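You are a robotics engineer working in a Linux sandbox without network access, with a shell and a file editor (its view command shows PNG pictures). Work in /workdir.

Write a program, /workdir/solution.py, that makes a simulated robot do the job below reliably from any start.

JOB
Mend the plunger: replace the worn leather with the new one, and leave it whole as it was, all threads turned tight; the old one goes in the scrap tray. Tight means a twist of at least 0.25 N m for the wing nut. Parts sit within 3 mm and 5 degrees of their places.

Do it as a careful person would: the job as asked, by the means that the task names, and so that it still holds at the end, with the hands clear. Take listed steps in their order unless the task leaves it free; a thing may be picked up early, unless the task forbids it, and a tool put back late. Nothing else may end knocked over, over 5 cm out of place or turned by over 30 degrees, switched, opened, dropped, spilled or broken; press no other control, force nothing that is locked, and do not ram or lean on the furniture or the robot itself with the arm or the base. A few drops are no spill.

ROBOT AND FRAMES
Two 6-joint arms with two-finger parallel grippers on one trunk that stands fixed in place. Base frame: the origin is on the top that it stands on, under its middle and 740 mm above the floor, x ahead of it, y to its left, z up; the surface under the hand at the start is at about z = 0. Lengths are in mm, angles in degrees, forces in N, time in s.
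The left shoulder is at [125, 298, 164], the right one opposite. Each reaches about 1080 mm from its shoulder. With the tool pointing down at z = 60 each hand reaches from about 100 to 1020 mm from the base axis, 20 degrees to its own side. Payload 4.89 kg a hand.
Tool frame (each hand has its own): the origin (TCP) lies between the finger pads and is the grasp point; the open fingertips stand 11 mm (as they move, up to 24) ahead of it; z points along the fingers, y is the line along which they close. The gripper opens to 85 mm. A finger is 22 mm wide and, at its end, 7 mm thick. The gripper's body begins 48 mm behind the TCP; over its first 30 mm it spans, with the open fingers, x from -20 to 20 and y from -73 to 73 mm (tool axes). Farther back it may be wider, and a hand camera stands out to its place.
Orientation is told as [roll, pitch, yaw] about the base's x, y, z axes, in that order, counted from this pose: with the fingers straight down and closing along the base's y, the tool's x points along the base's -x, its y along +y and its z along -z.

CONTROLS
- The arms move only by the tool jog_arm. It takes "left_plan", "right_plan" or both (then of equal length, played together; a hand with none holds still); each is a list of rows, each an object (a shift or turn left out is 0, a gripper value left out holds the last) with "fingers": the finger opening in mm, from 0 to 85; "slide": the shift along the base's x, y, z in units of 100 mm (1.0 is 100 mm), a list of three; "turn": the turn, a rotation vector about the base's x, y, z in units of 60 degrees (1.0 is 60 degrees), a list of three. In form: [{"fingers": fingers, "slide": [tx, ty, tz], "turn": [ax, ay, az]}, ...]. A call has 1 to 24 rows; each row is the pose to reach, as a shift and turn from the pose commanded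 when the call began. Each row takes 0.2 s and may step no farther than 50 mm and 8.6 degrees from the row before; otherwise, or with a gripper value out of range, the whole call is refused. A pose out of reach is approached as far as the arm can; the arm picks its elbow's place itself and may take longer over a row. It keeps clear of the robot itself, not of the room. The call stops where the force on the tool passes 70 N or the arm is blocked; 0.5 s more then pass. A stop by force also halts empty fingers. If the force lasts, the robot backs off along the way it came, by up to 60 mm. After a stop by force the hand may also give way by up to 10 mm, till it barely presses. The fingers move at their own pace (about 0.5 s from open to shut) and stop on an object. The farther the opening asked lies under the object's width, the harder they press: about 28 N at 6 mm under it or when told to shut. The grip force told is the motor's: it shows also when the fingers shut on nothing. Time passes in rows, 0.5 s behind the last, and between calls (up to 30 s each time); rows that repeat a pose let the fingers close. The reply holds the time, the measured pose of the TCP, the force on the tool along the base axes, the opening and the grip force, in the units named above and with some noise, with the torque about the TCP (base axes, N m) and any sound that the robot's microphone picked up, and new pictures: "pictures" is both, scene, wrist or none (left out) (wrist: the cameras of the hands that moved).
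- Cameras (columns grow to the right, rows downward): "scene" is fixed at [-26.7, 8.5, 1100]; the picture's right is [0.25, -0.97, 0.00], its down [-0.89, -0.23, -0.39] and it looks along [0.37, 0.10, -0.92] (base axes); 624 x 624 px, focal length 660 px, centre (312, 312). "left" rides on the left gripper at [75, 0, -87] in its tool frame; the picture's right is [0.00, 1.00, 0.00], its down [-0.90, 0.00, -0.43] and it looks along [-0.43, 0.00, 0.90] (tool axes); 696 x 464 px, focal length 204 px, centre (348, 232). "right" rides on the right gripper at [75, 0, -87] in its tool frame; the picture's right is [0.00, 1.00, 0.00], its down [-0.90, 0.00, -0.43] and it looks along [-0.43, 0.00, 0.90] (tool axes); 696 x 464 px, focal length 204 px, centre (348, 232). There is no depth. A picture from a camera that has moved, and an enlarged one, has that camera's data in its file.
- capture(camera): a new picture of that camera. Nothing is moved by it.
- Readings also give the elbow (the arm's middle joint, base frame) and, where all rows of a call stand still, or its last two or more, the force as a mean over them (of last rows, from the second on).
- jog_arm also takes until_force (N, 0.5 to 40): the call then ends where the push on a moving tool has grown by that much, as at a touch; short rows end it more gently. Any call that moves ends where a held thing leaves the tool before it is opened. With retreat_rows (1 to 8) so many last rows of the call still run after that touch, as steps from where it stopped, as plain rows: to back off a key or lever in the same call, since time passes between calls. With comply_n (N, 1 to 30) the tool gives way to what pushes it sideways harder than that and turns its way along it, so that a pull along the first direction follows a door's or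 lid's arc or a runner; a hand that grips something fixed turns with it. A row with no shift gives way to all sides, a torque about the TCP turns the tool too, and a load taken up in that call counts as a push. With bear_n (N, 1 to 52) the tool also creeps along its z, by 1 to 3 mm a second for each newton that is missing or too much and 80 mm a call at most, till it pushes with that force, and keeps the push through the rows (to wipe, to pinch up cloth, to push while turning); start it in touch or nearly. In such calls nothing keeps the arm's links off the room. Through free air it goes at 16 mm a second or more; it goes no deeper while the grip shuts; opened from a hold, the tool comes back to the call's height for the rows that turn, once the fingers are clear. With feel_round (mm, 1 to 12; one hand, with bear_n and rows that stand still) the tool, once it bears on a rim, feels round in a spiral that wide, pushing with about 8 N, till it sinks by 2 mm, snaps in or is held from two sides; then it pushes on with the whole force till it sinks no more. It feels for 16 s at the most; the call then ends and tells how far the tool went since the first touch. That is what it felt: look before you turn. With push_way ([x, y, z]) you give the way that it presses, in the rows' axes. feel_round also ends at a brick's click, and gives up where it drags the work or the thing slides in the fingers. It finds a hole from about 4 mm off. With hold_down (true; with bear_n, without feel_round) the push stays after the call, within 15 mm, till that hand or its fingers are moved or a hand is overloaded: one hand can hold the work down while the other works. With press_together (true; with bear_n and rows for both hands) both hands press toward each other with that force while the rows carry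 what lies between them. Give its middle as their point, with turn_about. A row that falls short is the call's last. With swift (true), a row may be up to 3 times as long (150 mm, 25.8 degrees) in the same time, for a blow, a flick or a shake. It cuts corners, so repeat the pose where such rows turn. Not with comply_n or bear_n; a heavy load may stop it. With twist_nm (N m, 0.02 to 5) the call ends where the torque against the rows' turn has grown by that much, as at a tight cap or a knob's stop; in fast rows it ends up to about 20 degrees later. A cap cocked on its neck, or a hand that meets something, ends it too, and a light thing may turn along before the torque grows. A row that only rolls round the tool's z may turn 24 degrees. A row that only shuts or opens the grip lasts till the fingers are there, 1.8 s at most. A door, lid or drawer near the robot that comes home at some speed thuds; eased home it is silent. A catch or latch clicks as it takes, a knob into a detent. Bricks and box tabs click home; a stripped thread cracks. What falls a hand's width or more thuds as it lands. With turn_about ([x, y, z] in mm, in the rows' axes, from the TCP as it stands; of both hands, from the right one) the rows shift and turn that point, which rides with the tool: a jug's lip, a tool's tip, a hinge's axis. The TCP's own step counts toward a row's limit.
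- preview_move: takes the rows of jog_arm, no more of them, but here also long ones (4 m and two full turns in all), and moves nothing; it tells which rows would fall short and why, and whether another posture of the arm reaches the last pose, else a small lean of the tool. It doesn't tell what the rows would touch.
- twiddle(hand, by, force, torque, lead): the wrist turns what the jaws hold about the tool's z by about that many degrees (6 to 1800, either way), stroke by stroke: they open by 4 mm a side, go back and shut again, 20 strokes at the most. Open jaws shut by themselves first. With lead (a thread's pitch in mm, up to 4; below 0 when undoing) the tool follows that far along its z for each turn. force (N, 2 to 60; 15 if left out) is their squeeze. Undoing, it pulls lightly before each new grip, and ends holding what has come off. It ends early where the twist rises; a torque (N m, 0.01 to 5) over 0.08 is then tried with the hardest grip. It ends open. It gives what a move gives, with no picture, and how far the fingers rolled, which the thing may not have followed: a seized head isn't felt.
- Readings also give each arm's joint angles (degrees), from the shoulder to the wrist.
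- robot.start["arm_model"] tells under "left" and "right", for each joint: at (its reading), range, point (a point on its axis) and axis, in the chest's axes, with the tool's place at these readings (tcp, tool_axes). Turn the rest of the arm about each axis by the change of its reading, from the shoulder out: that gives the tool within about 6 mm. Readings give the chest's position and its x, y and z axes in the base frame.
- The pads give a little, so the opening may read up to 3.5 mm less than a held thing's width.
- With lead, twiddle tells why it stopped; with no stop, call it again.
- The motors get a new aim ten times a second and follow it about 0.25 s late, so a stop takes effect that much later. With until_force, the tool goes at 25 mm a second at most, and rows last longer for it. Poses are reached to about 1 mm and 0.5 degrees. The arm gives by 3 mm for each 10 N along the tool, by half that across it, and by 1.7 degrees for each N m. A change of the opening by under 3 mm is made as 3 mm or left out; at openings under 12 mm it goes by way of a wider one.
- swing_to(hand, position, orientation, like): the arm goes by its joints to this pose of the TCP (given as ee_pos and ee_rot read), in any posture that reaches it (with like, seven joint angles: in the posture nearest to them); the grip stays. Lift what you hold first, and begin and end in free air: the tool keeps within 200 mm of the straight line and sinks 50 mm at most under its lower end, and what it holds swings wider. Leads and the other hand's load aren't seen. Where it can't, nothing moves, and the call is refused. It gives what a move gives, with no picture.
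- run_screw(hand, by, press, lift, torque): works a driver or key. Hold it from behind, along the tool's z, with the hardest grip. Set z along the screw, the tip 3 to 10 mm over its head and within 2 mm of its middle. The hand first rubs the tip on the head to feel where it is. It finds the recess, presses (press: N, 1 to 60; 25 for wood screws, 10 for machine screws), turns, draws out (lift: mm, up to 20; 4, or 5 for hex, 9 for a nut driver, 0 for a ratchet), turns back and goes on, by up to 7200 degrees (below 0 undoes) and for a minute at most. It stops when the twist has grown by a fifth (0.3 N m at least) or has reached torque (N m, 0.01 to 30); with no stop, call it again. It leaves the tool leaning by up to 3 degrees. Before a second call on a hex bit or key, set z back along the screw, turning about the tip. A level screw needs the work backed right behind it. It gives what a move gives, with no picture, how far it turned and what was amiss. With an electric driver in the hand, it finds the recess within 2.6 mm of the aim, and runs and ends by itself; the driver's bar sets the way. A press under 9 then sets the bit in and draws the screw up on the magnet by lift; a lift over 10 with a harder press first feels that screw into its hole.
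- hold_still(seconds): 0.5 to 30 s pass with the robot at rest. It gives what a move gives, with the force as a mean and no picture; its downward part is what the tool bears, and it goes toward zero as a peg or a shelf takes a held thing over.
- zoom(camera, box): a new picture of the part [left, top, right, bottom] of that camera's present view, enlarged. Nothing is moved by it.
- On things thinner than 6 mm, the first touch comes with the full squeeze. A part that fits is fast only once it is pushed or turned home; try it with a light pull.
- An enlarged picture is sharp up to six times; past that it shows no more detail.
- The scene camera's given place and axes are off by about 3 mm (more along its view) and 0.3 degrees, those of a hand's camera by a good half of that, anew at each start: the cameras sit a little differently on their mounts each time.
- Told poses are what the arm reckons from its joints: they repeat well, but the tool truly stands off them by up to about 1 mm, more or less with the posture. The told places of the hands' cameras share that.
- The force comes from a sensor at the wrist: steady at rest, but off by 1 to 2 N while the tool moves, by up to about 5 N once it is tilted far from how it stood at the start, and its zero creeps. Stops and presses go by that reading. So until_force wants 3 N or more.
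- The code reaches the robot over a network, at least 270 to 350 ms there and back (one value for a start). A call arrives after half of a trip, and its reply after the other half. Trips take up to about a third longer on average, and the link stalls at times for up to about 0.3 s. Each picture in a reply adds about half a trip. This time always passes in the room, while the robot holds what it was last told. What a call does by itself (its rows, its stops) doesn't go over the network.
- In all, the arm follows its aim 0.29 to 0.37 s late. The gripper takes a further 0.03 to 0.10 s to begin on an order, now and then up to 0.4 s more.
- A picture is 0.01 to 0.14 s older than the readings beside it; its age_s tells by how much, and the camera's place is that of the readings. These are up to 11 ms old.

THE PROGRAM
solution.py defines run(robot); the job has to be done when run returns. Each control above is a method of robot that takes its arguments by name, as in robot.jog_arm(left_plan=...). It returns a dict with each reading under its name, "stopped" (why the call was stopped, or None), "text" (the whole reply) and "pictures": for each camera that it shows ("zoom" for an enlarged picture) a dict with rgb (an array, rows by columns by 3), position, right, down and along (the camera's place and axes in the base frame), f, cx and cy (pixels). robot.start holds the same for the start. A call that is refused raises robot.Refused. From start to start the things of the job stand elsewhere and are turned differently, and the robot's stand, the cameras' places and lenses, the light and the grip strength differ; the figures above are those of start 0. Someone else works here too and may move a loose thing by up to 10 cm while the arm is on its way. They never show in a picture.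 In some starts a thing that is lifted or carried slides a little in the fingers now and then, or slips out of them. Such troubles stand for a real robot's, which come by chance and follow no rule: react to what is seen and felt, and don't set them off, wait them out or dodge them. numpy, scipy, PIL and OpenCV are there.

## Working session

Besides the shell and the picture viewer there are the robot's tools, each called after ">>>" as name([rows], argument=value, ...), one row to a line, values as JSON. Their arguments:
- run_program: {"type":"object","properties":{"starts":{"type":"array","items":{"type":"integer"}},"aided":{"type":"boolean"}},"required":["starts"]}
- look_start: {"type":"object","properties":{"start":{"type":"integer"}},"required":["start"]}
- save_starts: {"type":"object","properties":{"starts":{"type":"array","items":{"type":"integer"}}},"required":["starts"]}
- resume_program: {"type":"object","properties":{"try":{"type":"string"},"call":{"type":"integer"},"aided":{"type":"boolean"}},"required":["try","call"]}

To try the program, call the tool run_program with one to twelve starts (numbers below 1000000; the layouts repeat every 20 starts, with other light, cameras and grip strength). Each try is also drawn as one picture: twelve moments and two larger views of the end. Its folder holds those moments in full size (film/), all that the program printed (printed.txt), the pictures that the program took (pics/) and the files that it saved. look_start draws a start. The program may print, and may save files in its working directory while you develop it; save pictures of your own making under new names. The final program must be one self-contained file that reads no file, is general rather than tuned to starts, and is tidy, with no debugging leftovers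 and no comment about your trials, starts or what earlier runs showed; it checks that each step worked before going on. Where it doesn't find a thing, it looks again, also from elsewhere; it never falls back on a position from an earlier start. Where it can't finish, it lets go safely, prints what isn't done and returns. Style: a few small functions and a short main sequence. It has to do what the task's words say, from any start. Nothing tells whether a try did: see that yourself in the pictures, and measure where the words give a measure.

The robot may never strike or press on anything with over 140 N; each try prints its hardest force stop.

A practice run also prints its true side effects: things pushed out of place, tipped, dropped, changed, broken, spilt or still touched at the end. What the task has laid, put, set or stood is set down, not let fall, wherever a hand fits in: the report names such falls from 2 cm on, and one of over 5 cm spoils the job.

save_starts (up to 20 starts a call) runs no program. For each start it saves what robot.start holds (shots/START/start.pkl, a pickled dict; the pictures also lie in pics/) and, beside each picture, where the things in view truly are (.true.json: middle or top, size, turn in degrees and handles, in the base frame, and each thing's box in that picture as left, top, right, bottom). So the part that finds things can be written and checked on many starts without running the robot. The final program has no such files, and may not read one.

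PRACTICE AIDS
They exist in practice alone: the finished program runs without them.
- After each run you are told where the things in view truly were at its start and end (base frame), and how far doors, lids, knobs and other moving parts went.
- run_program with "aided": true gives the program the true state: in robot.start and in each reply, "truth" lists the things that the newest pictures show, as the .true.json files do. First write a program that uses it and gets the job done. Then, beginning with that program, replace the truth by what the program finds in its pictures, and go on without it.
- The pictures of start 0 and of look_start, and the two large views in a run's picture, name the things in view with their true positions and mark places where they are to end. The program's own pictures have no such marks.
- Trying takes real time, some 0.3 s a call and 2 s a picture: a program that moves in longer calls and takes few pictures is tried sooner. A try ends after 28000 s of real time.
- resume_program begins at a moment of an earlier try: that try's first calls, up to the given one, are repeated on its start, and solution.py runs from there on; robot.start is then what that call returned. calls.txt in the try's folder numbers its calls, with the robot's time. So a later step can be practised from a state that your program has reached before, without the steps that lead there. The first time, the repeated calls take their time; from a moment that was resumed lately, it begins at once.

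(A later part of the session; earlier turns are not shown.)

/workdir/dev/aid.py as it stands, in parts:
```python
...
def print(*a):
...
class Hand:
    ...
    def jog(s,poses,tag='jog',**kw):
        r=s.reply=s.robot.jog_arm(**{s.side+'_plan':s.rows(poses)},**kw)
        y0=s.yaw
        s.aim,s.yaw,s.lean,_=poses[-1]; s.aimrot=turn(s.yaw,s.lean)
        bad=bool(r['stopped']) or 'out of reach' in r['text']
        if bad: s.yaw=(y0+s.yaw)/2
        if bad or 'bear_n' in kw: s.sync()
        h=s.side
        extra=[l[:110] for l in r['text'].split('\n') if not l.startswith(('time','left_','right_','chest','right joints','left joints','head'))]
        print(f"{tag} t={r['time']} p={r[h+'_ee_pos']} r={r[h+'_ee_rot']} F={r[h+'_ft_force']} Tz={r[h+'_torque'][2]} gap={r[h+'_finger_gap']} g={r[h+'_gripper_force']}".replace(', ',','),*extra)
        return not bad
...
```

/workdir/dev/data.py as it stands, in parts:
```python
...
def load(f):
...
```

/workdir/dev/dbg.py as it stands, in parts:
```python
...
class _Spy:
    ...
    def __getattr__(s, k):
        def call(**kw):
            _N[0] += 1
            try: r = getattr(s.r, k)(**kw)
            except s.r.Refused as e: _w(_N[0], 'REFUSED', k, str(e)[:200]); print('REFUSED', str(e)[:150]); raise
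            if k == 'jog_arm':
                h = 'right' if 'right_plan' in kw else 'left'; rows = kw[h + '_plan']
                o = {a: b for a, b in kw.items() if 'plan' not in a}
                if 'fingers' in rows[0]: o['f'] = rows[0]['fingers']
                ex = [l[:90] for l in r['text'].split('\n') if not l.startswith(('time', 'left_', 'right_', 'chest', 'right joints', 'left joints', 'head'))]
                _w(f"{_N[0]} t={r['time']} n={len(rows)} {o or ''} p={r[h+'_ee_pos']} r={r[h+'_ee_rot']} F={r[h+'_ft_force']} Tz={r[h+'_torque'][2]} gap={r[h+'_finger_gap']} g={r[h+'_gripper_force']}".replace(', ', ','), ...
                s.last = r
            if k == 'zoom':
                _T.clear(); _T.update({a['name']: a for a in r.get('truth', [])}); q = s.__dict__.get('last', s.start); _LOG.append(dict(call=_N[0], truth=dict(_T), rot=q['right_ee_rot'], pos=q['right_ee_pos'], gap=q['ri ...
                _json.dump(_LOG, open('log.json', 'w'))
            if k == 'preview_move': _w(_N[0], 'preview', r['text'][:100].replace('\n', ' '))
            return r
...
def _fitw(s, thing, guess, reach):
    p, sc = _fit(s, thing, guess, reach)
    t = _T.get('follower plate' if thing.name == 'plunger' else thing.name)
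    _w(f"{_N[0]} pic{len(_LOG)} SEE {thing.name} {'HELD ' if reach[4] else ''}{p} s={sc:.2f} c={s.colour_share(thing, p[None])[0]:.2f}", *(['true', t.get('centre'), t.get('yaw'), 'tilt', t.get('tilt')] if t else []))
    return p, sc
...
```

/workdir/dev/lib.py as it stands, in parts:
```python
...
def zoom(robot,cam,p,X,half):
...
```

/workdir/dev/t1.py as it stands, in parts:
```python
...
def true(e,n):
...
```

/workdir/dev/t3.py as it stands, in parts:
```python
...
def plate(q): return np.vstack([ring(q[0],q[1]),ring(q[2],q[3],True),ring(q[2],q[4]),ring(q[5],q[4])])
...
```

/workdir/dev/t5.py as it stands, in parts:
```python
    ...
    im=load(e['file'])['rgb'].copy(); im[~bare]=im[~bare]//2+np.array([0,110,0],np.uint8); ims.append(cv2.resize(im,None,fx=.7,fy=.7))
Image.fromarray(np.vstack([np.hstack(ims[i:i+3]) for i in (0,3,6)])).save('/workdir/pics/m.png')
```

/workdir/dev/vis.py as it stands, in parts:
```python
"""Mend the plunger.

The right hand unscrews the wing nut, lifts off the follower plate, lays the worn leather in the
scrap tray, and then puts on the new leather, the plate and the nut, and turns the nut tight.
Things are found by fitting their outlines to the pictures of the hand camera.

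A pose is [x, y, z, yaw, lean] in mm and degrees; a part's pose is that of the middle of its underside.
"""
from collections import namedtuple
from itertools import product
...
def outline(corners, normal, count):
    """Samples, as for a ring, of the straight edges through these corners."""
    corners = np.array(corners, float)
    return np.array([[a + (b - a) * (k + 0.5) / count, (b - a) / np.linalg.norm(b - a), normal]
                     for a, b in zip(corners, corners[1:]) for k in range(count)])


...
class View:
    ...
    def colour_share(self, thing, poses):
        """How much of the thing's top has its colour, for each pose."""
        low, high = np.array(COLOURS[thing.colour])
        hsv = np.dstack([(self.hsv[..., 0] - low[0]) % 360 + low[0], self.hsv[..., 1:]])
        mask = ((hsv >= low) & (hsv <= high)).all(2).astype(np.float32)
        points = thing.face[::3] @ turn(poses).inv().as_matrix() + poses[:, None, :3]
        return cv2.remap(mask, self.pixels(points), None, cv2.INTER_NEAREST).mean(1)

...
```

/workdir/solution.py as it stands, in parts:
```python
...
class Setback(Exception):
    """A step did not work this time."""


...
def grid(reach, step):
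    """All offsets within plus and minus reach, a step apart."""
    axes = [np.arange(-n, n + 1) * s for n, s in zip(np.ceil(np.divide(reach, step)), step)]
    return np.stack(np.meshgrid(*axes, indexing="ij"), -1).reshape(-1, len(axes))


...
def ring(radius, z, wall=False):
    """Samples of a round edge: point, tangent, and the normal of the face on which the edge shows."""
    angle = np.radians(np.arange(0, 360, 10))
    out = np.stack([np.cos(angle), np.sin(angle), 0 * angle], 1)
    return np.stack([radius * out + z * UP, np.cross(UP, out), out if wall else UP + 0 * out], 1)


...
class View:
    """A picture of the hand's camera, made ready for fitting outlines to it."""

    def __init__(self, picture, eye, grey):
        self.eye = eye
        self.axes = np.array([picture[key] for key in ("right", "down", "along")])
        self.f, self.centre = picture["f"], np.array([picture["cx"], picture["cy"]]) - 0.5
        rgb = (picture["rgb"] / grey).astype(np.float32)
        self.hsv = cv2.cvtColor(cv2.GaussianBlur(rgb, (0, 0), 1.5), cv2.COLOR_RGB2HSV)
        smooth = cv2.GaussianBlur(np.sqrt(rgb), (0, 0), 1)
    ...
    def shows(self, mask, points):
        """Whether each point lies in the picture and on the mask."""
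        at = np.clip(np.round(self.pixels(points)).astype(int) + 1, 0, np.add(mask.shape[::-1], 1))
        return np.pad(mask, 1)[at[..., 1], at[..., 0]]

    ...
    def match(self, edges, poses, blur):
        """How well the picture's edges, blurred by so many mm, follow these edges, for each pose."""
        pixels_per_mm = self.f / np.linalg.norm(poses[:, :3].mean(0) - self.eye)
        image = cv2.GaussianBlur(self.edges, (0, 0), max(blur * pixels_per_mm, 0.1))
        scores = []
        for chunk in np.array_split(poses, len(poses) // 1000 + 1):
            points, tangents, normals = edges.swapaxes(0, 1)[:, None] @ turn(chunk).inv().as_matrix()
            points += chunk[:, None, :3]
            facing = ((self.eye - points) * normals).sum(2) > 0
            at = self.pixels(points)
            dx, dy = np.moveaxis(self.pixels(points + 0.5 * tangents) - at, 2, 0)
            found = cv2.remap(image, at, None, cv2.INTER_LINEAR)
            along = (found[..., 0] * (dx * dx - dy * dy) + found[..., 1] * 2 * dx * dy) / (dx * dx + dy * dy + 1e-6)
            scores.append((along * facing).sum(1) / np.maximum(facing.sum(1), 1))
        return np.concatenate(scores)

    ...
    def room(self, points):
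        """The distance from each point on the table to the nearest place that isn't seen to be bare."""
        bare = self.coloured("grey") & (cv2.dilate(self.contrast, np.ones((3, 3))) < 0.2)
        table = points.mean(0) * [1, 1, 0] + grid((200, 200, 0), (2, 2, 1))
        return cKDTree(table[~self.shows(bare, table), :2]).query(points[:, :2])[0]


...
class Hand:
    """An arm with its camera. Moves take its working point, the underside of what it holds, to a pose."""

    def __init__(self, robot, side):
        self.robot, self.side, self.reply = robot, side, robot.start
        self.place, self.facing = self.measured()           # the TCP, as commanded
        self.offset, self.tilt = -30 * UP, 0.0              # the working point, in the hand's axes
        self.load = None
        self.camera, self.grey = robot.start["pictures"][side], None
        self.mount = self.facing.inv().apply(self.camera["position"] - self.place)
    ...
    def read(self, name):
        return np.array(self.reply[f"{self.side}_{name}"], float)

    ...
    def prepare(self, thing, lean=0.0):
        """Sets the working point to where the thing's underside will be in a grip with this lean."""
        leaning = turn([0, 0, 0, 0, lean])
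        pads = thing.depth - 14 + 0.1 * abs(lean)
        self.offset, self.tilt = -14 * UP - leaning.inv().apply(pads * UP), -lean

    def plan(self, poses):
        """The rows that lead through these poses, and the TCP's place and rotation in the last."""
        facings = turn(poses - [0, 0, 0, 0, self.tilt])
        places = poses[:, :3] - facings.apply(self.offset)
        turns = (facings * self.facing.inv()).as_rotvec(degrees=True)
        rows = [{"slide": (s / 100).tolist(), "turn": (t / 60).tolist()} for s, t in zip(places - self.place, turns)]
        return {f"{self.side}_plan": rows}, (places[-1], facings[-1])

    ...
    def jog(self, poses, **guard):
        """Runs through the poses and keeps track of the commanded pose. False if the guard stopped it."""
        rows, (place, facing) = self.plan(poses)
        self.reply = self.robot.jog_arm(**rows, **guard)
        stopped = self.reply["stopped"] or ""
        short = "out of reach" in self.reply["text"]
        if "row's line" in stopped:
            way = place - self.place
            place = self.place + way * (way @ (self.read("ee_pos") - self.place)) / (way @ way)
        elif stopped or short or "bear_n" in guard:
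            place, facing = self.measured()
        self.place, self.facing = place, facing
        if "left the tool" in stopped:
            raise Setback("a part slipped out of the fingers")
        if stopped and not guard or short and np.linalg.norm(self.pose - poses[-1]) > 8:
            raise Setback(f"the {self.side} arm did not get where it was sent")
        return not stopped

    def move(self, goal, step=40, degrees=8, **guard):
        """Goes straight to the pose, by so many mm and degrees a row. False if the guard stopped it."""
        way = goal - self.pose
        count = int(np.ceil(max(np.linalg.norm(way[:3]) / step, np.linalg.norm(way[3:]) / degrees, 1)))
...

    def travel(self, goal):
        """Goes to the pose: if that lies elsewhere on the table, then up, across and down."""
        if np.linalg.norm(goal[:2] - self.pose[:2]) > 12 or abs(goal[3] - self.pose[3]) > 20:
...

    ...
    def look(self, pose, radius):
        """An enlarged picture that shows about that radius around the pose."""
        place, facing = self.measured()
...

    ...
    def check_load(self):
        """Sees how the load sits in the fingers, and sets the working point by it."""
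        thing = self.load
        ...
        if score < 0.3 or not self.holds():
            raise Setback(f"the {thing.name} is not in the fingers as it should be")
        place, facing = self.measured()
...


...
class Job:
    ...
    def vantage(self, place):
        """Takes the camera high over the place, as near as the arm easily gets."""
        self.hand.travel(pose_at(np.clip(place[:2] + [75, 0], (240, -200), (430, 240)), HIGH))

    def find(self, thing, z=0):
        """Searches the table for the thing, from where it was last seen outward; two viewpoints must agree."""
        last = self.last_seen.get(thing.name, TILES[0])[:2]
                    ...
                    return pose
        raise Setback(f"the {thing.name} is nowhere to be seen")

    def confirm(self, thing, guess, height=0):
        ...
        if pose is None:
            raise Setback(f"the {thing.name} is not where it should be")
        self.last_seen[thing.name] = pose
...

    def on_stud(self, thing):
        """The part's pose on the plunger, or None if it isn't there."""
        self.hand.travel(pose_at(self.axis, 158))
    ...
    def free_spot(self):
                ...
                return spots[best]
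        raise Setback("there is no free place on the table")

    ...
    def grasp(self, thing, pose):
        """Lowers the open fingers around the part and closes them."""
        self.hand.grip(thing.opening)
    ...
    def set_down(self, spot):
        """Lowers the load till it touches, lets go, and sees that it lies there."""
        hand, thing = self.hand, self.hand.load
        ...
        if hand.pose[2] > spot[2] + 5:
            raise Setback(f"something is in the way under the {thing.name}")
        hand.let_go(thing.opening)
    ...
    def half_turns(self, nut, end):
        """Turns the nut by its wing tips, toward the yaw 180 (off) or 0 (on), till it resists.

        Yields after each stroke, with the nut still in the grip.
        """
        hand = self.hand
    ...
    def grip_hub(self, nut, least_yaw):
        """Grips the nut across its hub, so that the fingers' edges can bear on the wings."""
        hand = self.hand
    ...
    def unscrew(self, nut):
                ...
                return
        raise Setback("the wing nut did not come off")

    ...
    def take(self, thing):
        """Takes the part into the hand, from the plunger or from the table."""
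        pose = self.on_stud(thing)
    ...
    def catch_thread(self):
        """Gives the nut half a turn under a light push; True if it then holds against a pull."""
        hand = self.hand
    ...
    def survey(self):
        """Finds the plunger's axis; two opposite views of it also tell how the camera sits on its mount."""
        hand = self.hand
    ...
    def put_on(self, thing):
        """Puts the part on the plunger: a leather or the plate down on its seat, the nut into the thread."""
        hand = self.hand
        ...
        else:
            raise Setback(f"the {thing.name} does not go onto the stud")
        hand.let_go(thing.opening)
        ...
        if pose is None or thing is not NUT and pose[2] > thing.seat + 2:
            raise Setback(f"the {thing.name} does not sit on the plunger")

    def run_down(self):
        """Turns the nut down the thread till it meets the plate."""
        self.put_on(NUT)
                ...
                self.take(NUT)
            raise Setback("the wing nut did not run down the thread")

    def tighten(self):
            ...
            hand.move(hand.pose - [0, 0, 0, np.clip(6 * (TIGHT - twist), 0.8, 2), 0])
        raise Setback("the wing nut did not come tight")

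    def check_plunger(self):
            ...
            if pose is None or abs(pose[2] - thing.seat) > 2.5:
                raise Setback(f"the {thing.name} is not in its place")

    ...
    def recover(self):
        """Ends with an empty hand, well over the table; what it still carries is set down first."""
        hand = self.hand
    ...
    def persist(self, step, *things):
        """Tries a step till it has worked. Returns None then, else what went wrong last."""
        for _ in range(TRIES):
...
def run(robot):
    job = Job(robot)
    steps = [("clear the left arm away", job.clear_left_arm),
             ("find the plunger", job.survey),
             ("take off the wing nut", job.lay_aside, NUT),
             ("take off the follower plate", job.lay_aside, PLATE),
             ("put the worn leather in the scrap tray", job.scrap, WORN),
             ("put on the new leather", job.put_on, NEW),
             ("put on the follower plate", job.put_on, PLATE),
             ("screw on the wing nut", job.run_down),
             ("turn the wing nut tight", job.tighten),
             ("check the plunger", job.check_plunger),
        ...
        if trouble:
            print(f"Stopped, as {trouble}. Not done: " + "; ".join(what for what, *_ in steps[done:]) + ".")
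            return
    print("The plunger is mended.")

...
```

```bash
cd /workdir; cp dev/main.py dev/main_v1.py; cat > dev/shots.py <<'E'
import pickle, glob, numpy as np
S=[]
for f in sorted(glob.glob('/workdir/runs/029_start*/shots.pkl')):
    for s in pickle.load(open(f,'rb')):
        s['start']=f.split('start')[1][:2]; S.append(s)
E
python3 - <<'E'
import sys; sys.path.insert(0,'dev')
from shots import *
import cv2
ims=[]
for s in S:
    if s['tag']=='above':
        t=s['truth'].get(s['name'])
        if t is None: print(s['start'],s['name'],None); continue
        d=np.array(t['centre'])-[*s['axis'],0]
        print(len(ims),s['start'],s['name'][:5],d.round(),t.get('yaw'),t.get('tilt'))
        im=s['picture']['rgb']; h,w=im.shape[:2]; im=im[:,w//2-h//2:w//2+h//2]
        im=cv2.resize(im,(190,190),interpolation=cv2.INTER_AREA).copy(); cv2.putText(im,str(len(ims)),(3,16),0,0.55,(255,0,255),2); ims.append(im)
while len(ims)%8: ims.append(ims[0]*0)
m=np.vstack([np.hstack(ims[i:i+8]) for i in range(0,len(ims),8)])
cv2.imwrite('pics/m.png',m[...,::-1])
E
```

```text
0 41 wing  [ 92. 146.   9.] 58.0 97
1 41 follo [143. 123.  14.] 73.0 139
2 41 worn  [ 32. 130.   9.] 65.0 180
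3 41 new l [ -0.   0. 103.] 170.0 0
4 43 wing  [ -0.   0. 147.] 35.0 0
5 43 follo [ -0.   0. 119.] -90.0 0
6 43 worn  [ -0.   0. 103.] -95.0 0
7 43 new l [-112.    6.    9.] 21.0 0
8 44 wing  [116.  98.   8.] 3.0 120
9 45 wing  [74. -3. 10.] -168.0 93
10 45 follo [109.  31.   8.] -40.0 180
11 45 worn  [ 21. 119.   9.] -92.0 0
12 45 new l [  1.  -0. 103.] -100.0 0
13 46 wing  [  0.   1. 147.] 3.0 0
14 46 follo [24. 87. 12.] -34.0 10
15 46 worn  [  2.  14. 121.] -83.0 50
16 46 new l [ 77. -91.   9.] -120.0 0
17 47 wing  [69. 42.  9.] 117.0 97
18 47 follo [ -1.  -0. 119.] -93.0 0
19 47 worn  [  0.  -0. 103.] -95.0 0
20 47 new l [ -1.  -0. 121.] -56.0 0
21 48 wing  [45. 59. 14.] 42.0 14
22 48 follo [16. 70. 14.] -61.0 17
23 48 worn  [  0.   0. 103.] -90.0 0
24 48 new l [  0.   1. 120.] 11.0 0
25 49 wing  [ 35. 173.   9.] 39.0 97
26 49 follo [ 61. 327.   8.] 144.0 180
27 49 worn  [  2.  13. 121.] -82.0 49
28 50 wing  [ -0.   0. 147.] -28.0 0
29 50 follo [-130.   30.    8.] -118.0 180
30 50 worn  [ -0.   0. 103.] -90.0 0
31 50 new l [ -0.  -1. 120.] 16.0 0
32 51 wing  [57. 63. 12.] 10.0 0
33 51 follo [ 57. 108.   8.] -118.0 0
34 51 worn  [ -0.   0. 103.] -93.0 0
35 51 new l [ 91. -24.   9.] -37.0 0
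```

View /workdir/pics/m.png

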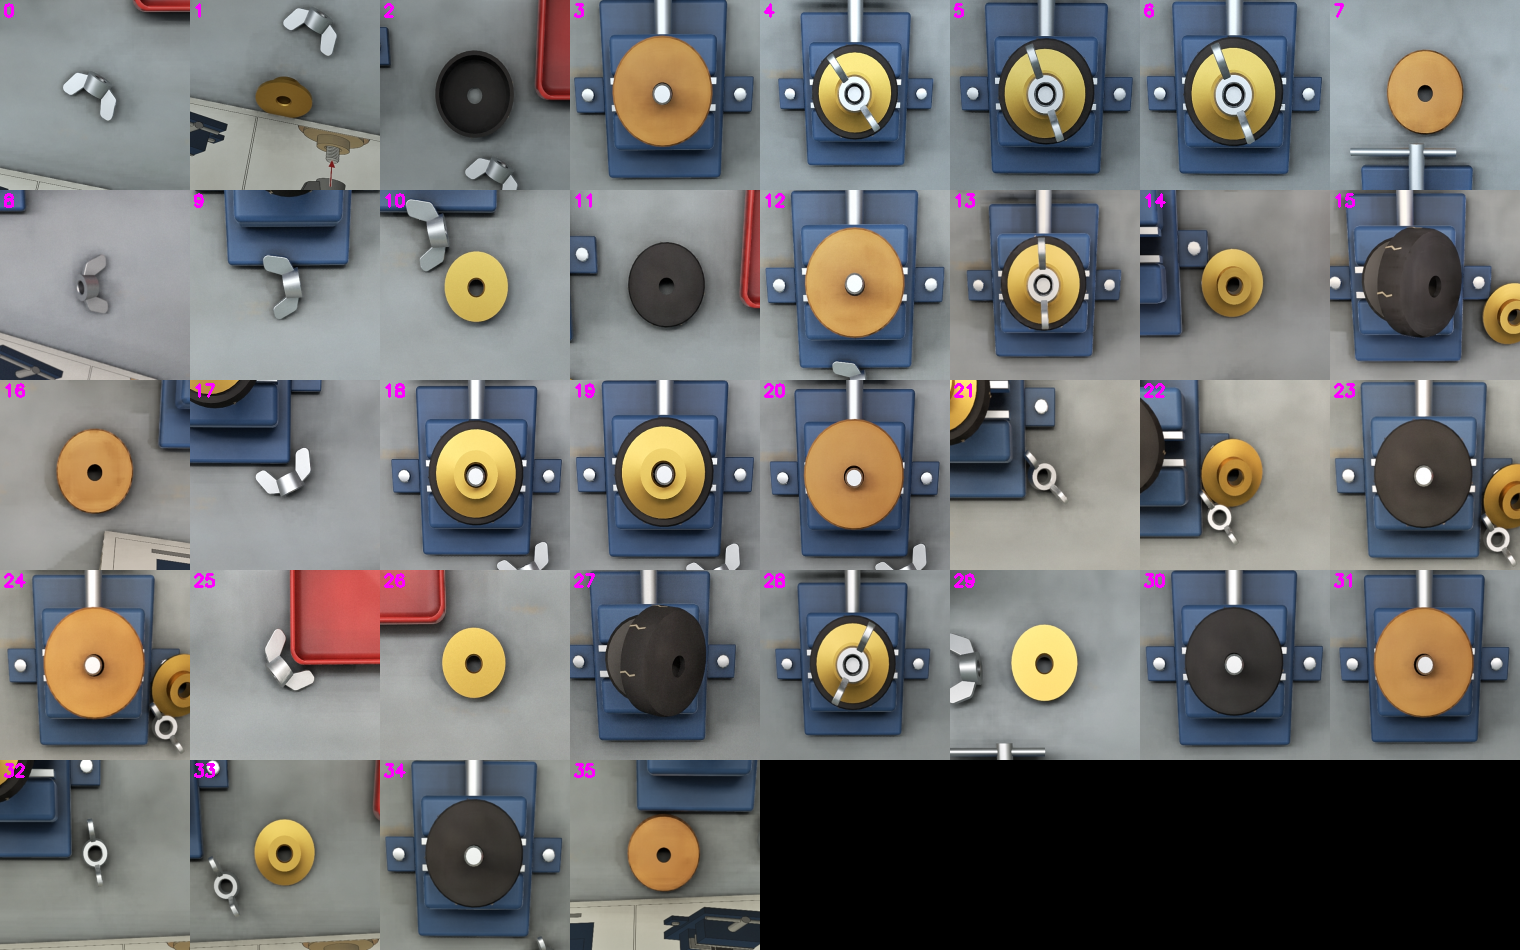

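```bash
cd /workdir; head -14 runs/028_start31/printed.txt; grep -n "" runs/028_start31/printed.txt | sed -n 15,40p | cut -c1-130; python3 - <<'E'
import glob,json
for s in range(20):
    f=glob.glob(f'/workdir/shots/{s}/**/*scene*.true.json',recursive=True)
    if not f: continue
    t=json.load(open(f[0])); t=t if isinstance(t,list) else t.get('things',t)
    d={a['name']:a for a in t}
    print(s,*[f"{k[:5]}{[round(v) for v in d[k]['centre'][:2]]}" for k in ('wing nut','new leather','leaflet','grease tin') if k in d], d.get('leaflet',{}).get('yaw'))
E
```

```text
lean -35
200 ...... ...... ...... Rr...b RrFlLb RrFlLb ..FlLb
300 ....L. R...Lb R....b Rr...b RrFlLb RrFlLb R.FlLb
400 R..lLb R...Lb Rr..Lb RrF.Lb RrFlLb RrFlLb .rFlLb
500 RrFlLb RrFlLb RrFlLb RrFlLb RrFlLb RrFlLb .rFlLb
lean 70
200 ...... ...... ...... .rFlL. .rFlLb RrFl.. RrF...
300 RrFl.. RrFlL. RrFlL. .rFlLb RrFlLb RrFlL. RrF...
400 RrFl.. RrFlL. RrFlL. RrFlL. RrFlLb RrF..b Rr....
500 RrFl.b RrFlLb RrFlLb RrFlL. RrFlLb Rr...b Rr....
   TRUE new leather [374.0, -435.0, 9.0] yaw -59.0 tilt 0
down True pose [ 374. -435.   11.   90.  -35.] F [-0.9 -1.7  1.1] gap 74.2 g 0.0
grip pose [ 374. -435.   11.   90.  -35.] F [-1.9 -3.6  7.3] gap 54.8 g 9.1
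   TRUE new leather [396.0, -415.0, 44.0] yaw -115.0 tilt 104
15:touch pose [ 400.  -420.    29.3  -45.    70. ] F [-2.  -1.6  1. ] gap 54.5 g 8.2
16:roll pose [ 408.9 -428.8   26.1  -45.7   70.3] F [-2.3 -1.8  5. ] gap 54.8 g 8.4
17:   TRUE new leather [403.0, -423.0, 27.0] yaw -97.0 tilt 122
18:roll pose [ 417.6 -437.3   20.5  -45.4   70.2] F [-2.3 -0.7  2.2] gap 54.8 g 7.6
19:   TRUE new leather [410.0, -430.0, 22.0] yaw -85.0 tilt 144
20:Traceback (most recent call last):
21:  File "<frozen runpy>", line 203, in _run_module_as_main
22:  File "<frozen runpy>", line 88, in _run_code
25:  File "solution.py", line 756, in run
26:    t = flip(job, 'new leather', t['centre'], 11, 90, -45, 74, 52, 24, lean=70, spot=(400, -420), force=8, lean0=-35, n=2)
27:  File "solution.py", line 739, in flip
28:    return TR(job, name)[name]
29:           ~~~~~~~~~~~~~^^^^^^
30:KeyError: 'new leather'
0 wing [255, 50] new l[378, -57] leafl[591, -67] -85.0
1 wing [305, -50] new l[165, -63] leafl[545, -35] -102.0
2 wing [205, 0] new l[321, -54] leafl[540, -28] -77.0
3 wing [305, -100] new l[193, -94] leafl[620, -103] -107.0
4 wing [305, -150] new l[154, -163] leafl[557, -146] -107.0
5 wing [205, -100] new l[135, -258] leafl[504, -230] greas[640, -580] -100.0
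6 wing [205, -100] new l[97, -191] leafl[447, 11] greas[640, -580] -98.0
7 wing [305, -100] new l[63, -152] leafl[595, -107] -74.0
8 wing [255, 50] new l[160, -139] leafl[529, 56] -102.0
9 wing [255, -100] new l[291, -221] leafl[587, -57] -81.0
10 wing [255, 50] new l[179, -77] leafl[541, 53] -99.0
11 wing [305, -100] new l[226, -227] leafl[526, -76] -87.0
12 wing [305, 0] new l[313, -206] leafl[537, -111] -78.0
13 wing [155, 0] new l[144, -223] leafl[418, 123] greas[590, -480] -71.0
14 wing [305, -100] new l[222, -186] leafl[563, -186] -73.0
15 wing [255, -100] new l[282, -234] leafl[539, -44] -83.0
16 wing [255, 0] new l[148, -38] leafl[558, 6] -76.0
17 wing [205, 0] new l[103, -200] leafl[416, 72] greas[640, -480] -75.0
18 wing [255, -50] new l[251, -188] leafl[444, 81] greas[690, -530] -88.0
19 wing [205, -100] new l[315, -100] leafl[505, -86] -80.0
```

```bash
cd /workdir; cat dev/e1.py; ls runs | grep -E '^02[3-8]'; for r in 025 026 027; do cat runs/${r}_*/printed.txt | cut -c1-120 | tail -12; echo; done
```

```text
def run(robot):
    job = setup(robot, AX, MO, GR); hand = job.hand
    hand.offset = -13 * UP
    for x in (120, 200, 280, 360, 440):
        line = []
        for y in (-340, -260, -180, -100, -20, 60, 140, 220):
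            ok = ''
            for yaw, c in ((-90, 'R'), (-45, 'r'), (0, 'F'), (45, 'l'), (90, 'L'), (180, 'B')):
                p = pose_at((x, y), 16, yaw, 60)
                rows, _ = hand.plan(np.array([pose_at((x, y), 200, yaw / 2, 0), pose_at((x, y), 170, yaw, 0), pose_at((x, y), 40, yaw, 0), pose_at((x, y), 40, yaw, 30), p]))
                ok += c if 'every row is in reach' in robot.preview_move(**rows)['text'] else '.'
            line.append(ok)
        print(x, *line)
    # fetch the lying nut by its axis grip
    t = TR(job, 'wing nut')['wing nut']
    hand.grip(36)
    yaw = 79 + 90 - 180
    for yw in (-101,):
        p = pose_at((339, -34), 9, yw)
        hand.travel(above(p, 40)); ST(hand, 'over')
        hand.look(p, 48)
        ok = hand.move(p, 3, until_force=5); ST(hand, f'down {ok}')
        hand.grip(8); ST(hand, 'grip')
        hand.move(above(hand.pose, 30), 5); TR(job, 'wing nut'); hand.look(hand.pose, 48)
        hand.travel(pose_at((280, -270), 40, -90))
        hand.move(pose_at((280, -270), 0, -90), 2, until_force=3); ST(hand, 'set')
        hand.grip(36); hand.move(above(hand.pose, 40)); TR(job, 'wing nut'); hand.look(pose_at((280, -270), 0), 48)
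023_start31
024_start31
025_start31
026_start31
027_start31
028_start31
  File "solution.py", line 733, in flip
    hand.move(hand.pose + d * R * 0.5, 1.2, bear_n=force, push_way=[0, 0, -1]); ST(hand, 'roll'); TR(job, name)
    ~~~~~~~~~^^^^^^^^^^^^^^^^^^^^^^^^^^^^^^^^^^^^^^^^^^^^^^^^^^^^^^^^^^^^^^^^^
  File "solution.py", line 267, in move
    if not all(self.jog(poses, **guard) for poses in np.array_split(path, (len(path) + 23) // 24)):
           ~~~^^^^^^^^^^^^^^^^^^^^^^^^^^^^^^^^^^^^^^^^^^^^^^^^^^^^^^^^^^^^^^^^^^^^^^^^^^^^^^^^^^^^
  File "solution.py", line 267, in <genexpr>
    if not all(self.jog(poses, **guard) for poses in np.array_split(path, (len(path) + 23) // 24)):
               ~~~~~~~~^^^^^^^^^^^^^^^^
  File "solution.py", line 257, in jog
    raise Setback("a part slipped out of the fingers")
<run_path>.Setback: a part slipped out of the fingers

touch pose [ 360.  -420.    30.5  -45.    60. ] F [-1.9 -1.1  0.4] gap 54.8 g 11.3
roll pose [ 370.1 -430.    28.2  -45.3   60.2] F [-4.3  0.9  5.1] gap 54.5 g 10.0
   TRUE new leather [369.0, -429.0, 29.0] yaw -64.0 tilt 59
roll pose [ 380.2 -440.6   28.2  -45.4   60.1] F [-4.5  0.7  5.2] gap 54.5 g 9.6
   TRUE new leather [379.0, -440.0, 29.0] yaw -65.0 tilt 59
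roll pose [ 391.2 -451.5   28.   -45.2   60. ] F [-3.3  1.7  5.4] gap 54.5 g 10.0
   TRUE new leather [390.0, -451.0, 29.0] yaw -65.0 tilt 59
   TRUE new leather [374.0, -435.0, 9.0] yaw -56.0 tilt 0
down True pose [ 374. -435.    9.  -30.    0.] F [ 0.1 -0.3  1.6] gap 73.9 g 0.0
grip pose [ 374. -435.    9.  -30.    0.] F [ 0.5 -0.5  3.1] gap 54.8 g 11.0
setback 50 a part slipped out of the fingers
   TRUE new leather [375.0, -435.0, 9.0] yaw -73.0 tilt 0

  File "solution.py", line 284, in travel
    self.move(goal, 20)
    ~~~~~~~~~^^^^^^^^^^
  File "solution.py", line 267, in move
    if not all(self.jog(poses, **guard) for poses in np.array_split(path, (len(path) + 23) // 24)):
           ~~~^^^^^^^^^^^^^^^^^^^^^^^^^^^^^^^^^^^^^^^^^^^^^^^^^^^^^^^^^^^^^^^^^^^^^^^^^^^^^^^^^^^^
  File "solution.py", line 267, in <genexpr>
    if not all(self.jog(poses, **guard) for poses in np.array_split(path, (len(path) + 23) // 24)):
               ~~~~~~~~^^^^^^^^^^^^^^^^
  File "solution.py", line 259, in jog
    raise Setback(f"the {self.side} arm did not get where it was sent")
<run_path>.Setback: the right arm did not get where it was sent
```

```bash
cd /workdir; cat runs/024_start31/printed.txt | cut -c1-120 | tail -14; head -30 runs/025_start31/printed.txt | cut -c1-120; ls runs/028_start31/pics | tail -5; ls runs/022_start20/pics | head -5; ls runs/022_start20/pics | wc -l; cat runs/022_start20/pics/$(ls runs/022_start20/pics | grep json | sed -n 8p) | head -c 700
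```

```text
    hand.travel(above(p, 40))
    ~~~~~~~~~~~^^^^^^^^^^^^^^
  File "solution.py", line 284, in travel
    self.move(goal, 20)
    ~~~~~~~~~^^^^^^^^^^
  File "solution.py", line 267, in move
    if not all(self.jog(poses, **guard) for poses in np.array_split(path, (len(path) + 23) // 24)):
           ~~~^^^^^^^^^^^^^^^^^^^^^^^^^^^^^^^^^^^^^^^^^^^^^^^^^^^^^^^^^^^^^^^^^^^^^^^^^^^^^^^^^^^^
  File "solution.py", line 267, in <genexpr>
    if not all(self.jog(poses, **guard) for poses in np.array_split(path, (len(path) + 23) // 24)):
               ~~~~~~~~^^^^^^^^^^^^^^^^
  File "solution.py", line 259, in jog
    raise Setback(f"the {self.side} arm did not get where it was sent")
<run_path>.Setback: the right arm did not get where it was sent
down True pose [ 290. -275.    9.  177.    0.] F [-0.4  0.1  1. ] gap 60.7 g 0.0
grip pose [ 290. -275.    9.  177.    0.] F [-0.1  0.   0.9] gap 46.5 g 34.3
   TRUE wing nut [331.0, -331.0, 41.0] yaw -142.0 tilt 53
touch pose [ 330.  -330.    18.4  -45.    45. ] F [-1.2 -0.8  0.4] gap 45.9 g 34.3
setback 17 a part slipped out of the fingers
Traceback (most recent call last):
  File "solution.py", line 741, in run
    t = flip(job, 'wing nut', (286 + 4, -275), 9, 177, -45, 60, 38, 23, spot=(330, -330))
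  File "solution.py", line 733, in flip
    hand.move(hand.pose + d * R * 0.5, 1.2, bear_n=force, push_way=[0, 0, -1]); ST(hand, 'roll'); TR(job, name)
    ~~~~~~~~~^^^^^^^^^^^^^^^^^^^^^^^^^^^^^^^^^^^^^^^^^^^^^^^^^^^^^^^^^^^^^^^^^
  File "solution.py", line 267, in move
    if not all(self.jog(poses, **guard) for poses in np.array_split(path, (len(path) + 23) // 24)):
           ~~~^^^^^^^^^^^^^^^^^^^^^^^^^^^^^^^^^^^^^^^^^^^^^^^^^^^^^^^^^^^^^^^^^^^^^^^^^^^^^^^^^^^^
  File "solution.py", line 267, in <genexpr>
    if not all(self.jog(poses, **guard) for poses in np.array_split(path, (len(path) + 23) // 24)):
               ~~~~~~~~^^^^^^^^^^^^^^^^
  File "solution.py", line 257, in jog
    raise Setback("a part slipped out of the fingers")
<run_path>.Setback: a part slipped out of the fingers
849_right.png
853_zoom.json
853_zoom.png
854_right.json
854_right.png
000_left.json
000_left.png
000_right.json
000_right.png
000_scene.json
150
{"position": [180.0, 51.1, 275.8], "right": [0.0007, 1.0, -0.0007], "down": [0.9023, -0.0003, 0.4312], "along": [0.4312, -0.0009, -0.9023], "f": 830.6, "cx": 348.0, "cy": 223.9, "age_s": 0.031}
```

```bash
cd /workdir; cat > dev/main.py <<'E'
"""Mend the plunger.

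The right hand unscrews the wing nut, lifts off the follower plate and lays the worn leather in the
scrap tray; then it puts on the new leather, the plate and the nut, and turns the nut tight.
Things are found by fitting their outlines to the pictures of the hand's camera. Each step begins
with a look, so that after a setback it can simply be begun again.

A pose is [x, y, z, yaw, lean] in mm and degrees; a thing's pose is that of the middle of its underside.
"""
from collections import Counter, namedtuple
from contextlib import suppress
from itertools import product

import cv2
import numpy as np
from scipy.spatial import cKDTree
from scipy.spatial.transform import Rotation

UP = np.array([0.0, 0.0, 1.0])
HOVER, CLEAR, HIGH = 146, 158, 310      # heights: just over the stud, over the plunger, over the leaflet
TRAY_FLOOR = 4
PITCH = 1.5
TIGHT = 0.45                            # N m, well over the 0.25 that is asked
TRIES = 10
PARKING_PATH = [(380, 690, 420, 27, 0), (170, 825, 420, 62, 0), (-97, 809, 420, 100, 0)]
TILES = np.array(list(product((230, 490, -30), (0, -340, 340))), float)     # the table, picture by picture
BESIDE = np.array([(20, 125), (20, -135), (0, 260), (0, -220)])             # the plunger, to lay parts down
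WORKROOM = np.array([(360, -500), (360, -600)])                             # where the arm can lean far over
HAND_BULK = np.array([(x, y, 80) for x in (-20, 20) for y in (-73, -35, 0, 35, 73)]
                     + [(x, y, 110) for x in (-100, -60) for y in (-25, 25)], float)


class Setback(Exception):
    """A step did not work this time."""


def turn(pose):
    return Rotation.from_euler("ZY", np.asarray(pose)[..., 3:], degrees=True)


def pose_at(place, z, yaw=0.0, lean=0.0):
    return np.array([place[0], place[1], z, yaw, lean], float)


def above(pose, height):
    return pose + [0, 0, height, 0, 0]


def apart(a, b):
    """The distance over the table."""
    return np.linalg.norm(a[..., :2] - b[..., :2], axis=-1)


def wrap(angle, least, period=180):
    return (angle - least) % period + least


def grid(reach, step):
    """All offsets within plus and minus reach, a step apart."""
    axes = [np.arange(-n, n + 1) * s for n, s in zip(np.ceil(np.divide(reach, step)), step)]
    return np.stack(np.meshgrid(*axes, indexing="ij"), -1).reshape(-1, len(axes))


# ------------------------------------------------------------------ the things

def ring(radius, z, wall=False):
    """Samples of a round edge: point, tangent, and the normal of the face on which the edge shows."""
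    angle = np.radians(np.arange(0, 360, 10))
    out = np.stack([np.cos(angle), np.sin(angle), 0 * angle], 1)
    return np.stack([radius * out + z * UP, np.cross(UP, out), out if wall else UP + 0 * out], 1)


def outline(corners, normal, count):
    """Samples, as for a ring, of the straight edges through these corners."""
    corners = np.array(corners, float)
    return np.array([[a + (b - a) * (k + 0.5) / count, (b - a) / np.linalg.norm(b - a), normal]
                     for a, b in zip(corners, corners[1:]) for k in range(count)])


def raised(edges, z):
    return edges + [z * UP, 0 * UP, 0 * UP]


def upright_wings():
    edges = []
    for face, side in product((-1, 1), repeat=2):
        corners = [(1.85 * face, side * r, z) for r, z in WING]
        edges += [outline(corners[:4], (face, 0, 0), 4), outline(corners[3:], UP, 5)]
    return np.vstack(edges)


def lying_nut():
    """The edges of the nut on its side, with its wings toward +y."""
    wings = [outline([(side * r, z - 16, 10.5) for r, z in WING], UP, 4) for side in (-1, 1)]
    hub = [outline([(-r, z - 16, 14), (0, z - 16, 19), (r, z - 16, 14)], UP, 3) for r, z in ((9, 0), (8, 12))]
    return np.vstack(wings + hub)


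WING = [(11, 4), (18.5, 6), (23, 17.5), (23.2, 23.1), (14.6, 23.6), (8.9, 13.2)]
HUB = np.vstack([ring(10.5, 0, True), ring(9, 12), ring(5.9, 12)])
CUP = np.vstack([ring(29, 0, True), ring(27.5, 15.5), ring(5.7, 17.2)])
CUP_OVER = np.vstack([ring(29, 17), ring(26, 17), ring(5.7, 3)])
DISC = np.vstack([ring(23.5, 2.9), ring(12.5, 5.1, True), ring(12.5, 15), ring(6.7, 15)])
DISC_OVER = np.vstack([ring(23.5, 15), ring(6.7, 15)])
RIM = outline([(55, 65, 28), (-55, 65, 28), (-55, -65, 28), (55, -65, 28), (55, 65, 28)], UP, 20)
STACK = np.vstack([raised(CUP[:72], -17), DISC[:72], raised(HUB, 15)])

# face: radius and height of a circle that shows the colour; turns: the yaw and lean that tell in its looks;
# seat: its height on the plunger; depth: how far under the TCP its underside is held;
# opening, squeeze: of the fingers, to take it; fallen: the same thing once it has fallen over
Thing = namedtuple("Thing", "name edges colour face radius turns seat depth opening squeeze fallen",
                   defaults=[(0, 0), 0, 0, 0, 0, None])


def part(*upright, **fallen):
    thing = Thing(*upright)
    return thing._replace(fallen=thing._replace(**fallen))


NUT = part("wing nut", np.vstack([HUB, upright_wings()]), "grey", (7.5, 12), 23.5, (90, 0), 126, 31, 60, 38,
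           edges=lying_nut(), turns=(180, 18), depth=21, opening=58, squeeze=8)
PLATE = part("follower plate", DISC, "brass", (19, 4), 23.5, (0, 0), 111, 29.5, 40, 15,
             edges=DISC_OVER, face=(19, 15), depth=24, opening=62, squeeze=39)
WORN = part("worn leather", CUP, "black", (25.5, 16), 29, (0, 0), 94, 23, 72, 48, edges=CUP_OVER)
NEW = part("new leather", CUP, "tan", (25.5, 16), 29, (0, 0), 94, 25, 74, 52, edges=CUP_OVER, depth=22)
PLUNGER = Thing("plunger", STACK, "brass", (19, 4), 23.5, seat=111)
TRAY = Thing("scrap tray", RIM, "red", (45, 10), 55, (90, 0))

# lowest and highest hue, saturation and brightness (the table's is 1)
COLOURS = {"grey": ((0, 0, 0.45), (360, 0.3, 9)), "black": ((0, 0, 0), (360, 0.6, 0.7)),
           "brass": ((34, 0.4, 0.3), (60, 1, 9)), "tan": ((17, 0.4, 0.3), (36, 1, 9)),
           "red": ((-20, 0.4, 0.3), (14, 1, 9))}

Sighting = namedtuple("Sighting", "shape pose score")


# ------------------------------------------------------------------ seeing

class View:
    """A picture of the hand's camera, made ready for fitting outlines to it."""

    def __init__(self, picture, eye, grey):
        self.eye = eye
        self.axes = np.array([picture[key] for key in ("right", "down", "along")])
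        self.f, self.centre = picture["f"], np.array([picture["cx"], picture["cy"]]) - 0.5
        rgb = (picture["rgb"] / grey).astype(np.float32)
        self.hsv = cv2.cvtColor(cv2.GaussianBlur(rgb, (0, 0), 1.5), cv2.COLOR_RGB2HSV)
        smooth = cv2.GaussianBlur(np.sqrt(rgb), (0, 0), 1)
        gx, gy = cv2.Sobel(smooth, -1, 1, 0), cv2.Sobel(smooth, -1, 0, 1)
        self.contrast = (gx * gx + gy * gy).sum(2)
        scale = cv2.GaussianBlur(self.contrast, (0, 0), 2.5) + 0.5 * self.contrast + 0.006
        self.edges = np.dstack([(gy * gy - gx * gx).sum(2), (-2 * gx * gy).sum(2)]) / scale[..., None]

    def pixels(self, points):
        seen = (points - self.eye) @ self.axes.T
        return (self.centre + self.f * seen[..., :2] / np.maximum(seen[..., 2:], 1)).astype(np.float32)

    def shows(self, mask, points):
        """Whether each point lies in the picture and on the mask."""
        at = np.clip(np.round(self.pixels(points)).astype(int) + 1, 0, np.add(mask.shape[::-1], 1))
        return np.pad(mask, 1)[at[..., 1], at[..., 0]]

    def coloured(self, colour):
        low, high = np.array(COLOURS[colour])
        hsv = np.dstack([wrap(self.hsv[..., 0], low[0], 360), self.hsv[..., 1:]])
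        return ((hsv >= low) & (hsv <= high)).all(2)

    def colour_share(self, thing, poses):
        """How much of the thing's top has its colour, for each pose."""
        return self.shows(self.coloured(thing.colour), ring(*thing.face)[::3, 0] + poses[..., None, :3]).mean(-1)

    def room(self, points):
        """The distance from each point on the table to the nearest place that isn't seen to be bare."""
        bare = self.coloured("grey") & (cv2.dilate(self.contrast, np.ones((3, 3))) < 0.2)
        table = points.mean(0) * [1, 1, 0] + grid((250, 250, 0), (2, 2, 1))
        return cKDTree(table[~self.shows(bare, table), :2]).query(points[:, :2])[0]

    def match(self, edges, poses, blur):
        """How well the picture's edges, blurred by so many mm, follow these edges, for each pose."""
        pixels_per_mm = self.f / np.linalg.norm(poses[:, :3].mean(0) - self.eye)
        image = cv2.GaussianBlur(self.edges, (0, 0), max(blur * pixels_per_mm, 0.1))
        scores = []
        for chunk in np.array_split(poses, len(poses) // 1000 + 1):
            points, tangents, normals = edges.swapaxes(0, 1)[:, None] @ turn(chunk).inv().as_matrix()
            points += chunk[:, None, :3]
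            facing = ((self.eye - points) * normals).sum(2) > 0
            at = self.pixels(points)
            dx, dy = np.moveaxis(self.pixels(points + 0.5 * tangents) - at, 2, 0)
            a, b = np.moveaxis(cv2.remap(image, at, None, cv2.INTER_LINEAR), 2, 0)
            along = (a * (dx * dx - dy * dy) + b * 2 * dx * dy) / (dx * dx + dy * dy + 1e-6)
            scores.append((along * facing).sum(1) / np.maximum(facing.sum(1), 1))
        return np.concatenate(scores)

    def fit(self, shape, guess, reach):
        """The best pose within reach of the guess (along the guess's own axes), from coarse to fine."""
        step = np.array([1, 1, 1, 5, 5]) * shape.radius / 20
        while np.prod(2 * np.divide(reach, step) + 1) > 40000:
            step = step * 1.1
        offsets = grid(reach, step)
        for _ in range(6):
            poses = guess + np.hstack([turn(guess * [0, 0, 0, 1, 0]).apply(offsets[:, :3]), offsets[:, 3:]])
            scores = self.match(shape.edges, poses, step[0] / 2)
            step = step / 2
            offsets = offsets[np.argsort(-scores)[:8], None] + grid(np.sign(reach) * step, step)
            offsets = np.unique(offsets.reshape(-1, 5).round(4), axis=0)
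        return Sighting(shape, poses[scores.argmax()], scores.max())

    def locate(self, shape, guess, spread, height, least=0.4):
        """The sighting of that shape near the guess, or None. Steel mirrors its surroundings: any colour will do."""
        seen = self.fit(shape, guess * [1, 1, 1, 0, 0], (spread, spread, height, *shape.turns))
        coloured = shape.colour == "grey" or self.colour_share(shape, seen.pose) >= 0.3
        return seen if seen.score >= least and coloured else None

    def candidates(self, shape, centre):
        """The three likeliest poses of that shape in a wide area around the centre."""
        step = shape.radius / 11
        poses = centre + grid((170, 240, 0, 0, 0), (step, step, 1, 1, 1))
        poses = poses[self.colour_share(shape, poses) >= 0.5]
        if shape is NUT.fallen and len(poses):
            poses = poses[self.room(poses[:, :3]) < 8]
            poses = (poses[:, None] + grid((0, 0, 0, 180, 0), (1, 1, 1, 12, 1))).reshape(-1, 5)
        found = []
        if len(poses):
            scores = self.match(HUB if shape is NUT else shape.edges, poses, step / 2)
            scores += 0.2 * self.colour_share(shape, poses)
            while len(found) < 3 and scores.max() > 0.2:
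                found.append(poses[scores.argmax()])
                scores[apart(poses, found[-1]) < shape.radius] = 0
        return found


# ------------------------------------------------------------------ moving

class Hand:
    """An arm with its camera. Moves take its working point, the underside of what it holds, to a pose."""

    def __init__(self, robot, side):
        self.robot, self.side, self.reply = robot, side, robot.start
        self.place, self.facing = self.measured()           # the TCP, as commanded
        self.offset, self.tilt = -30 * UP, 0.0              # the working point, in the hand's axes
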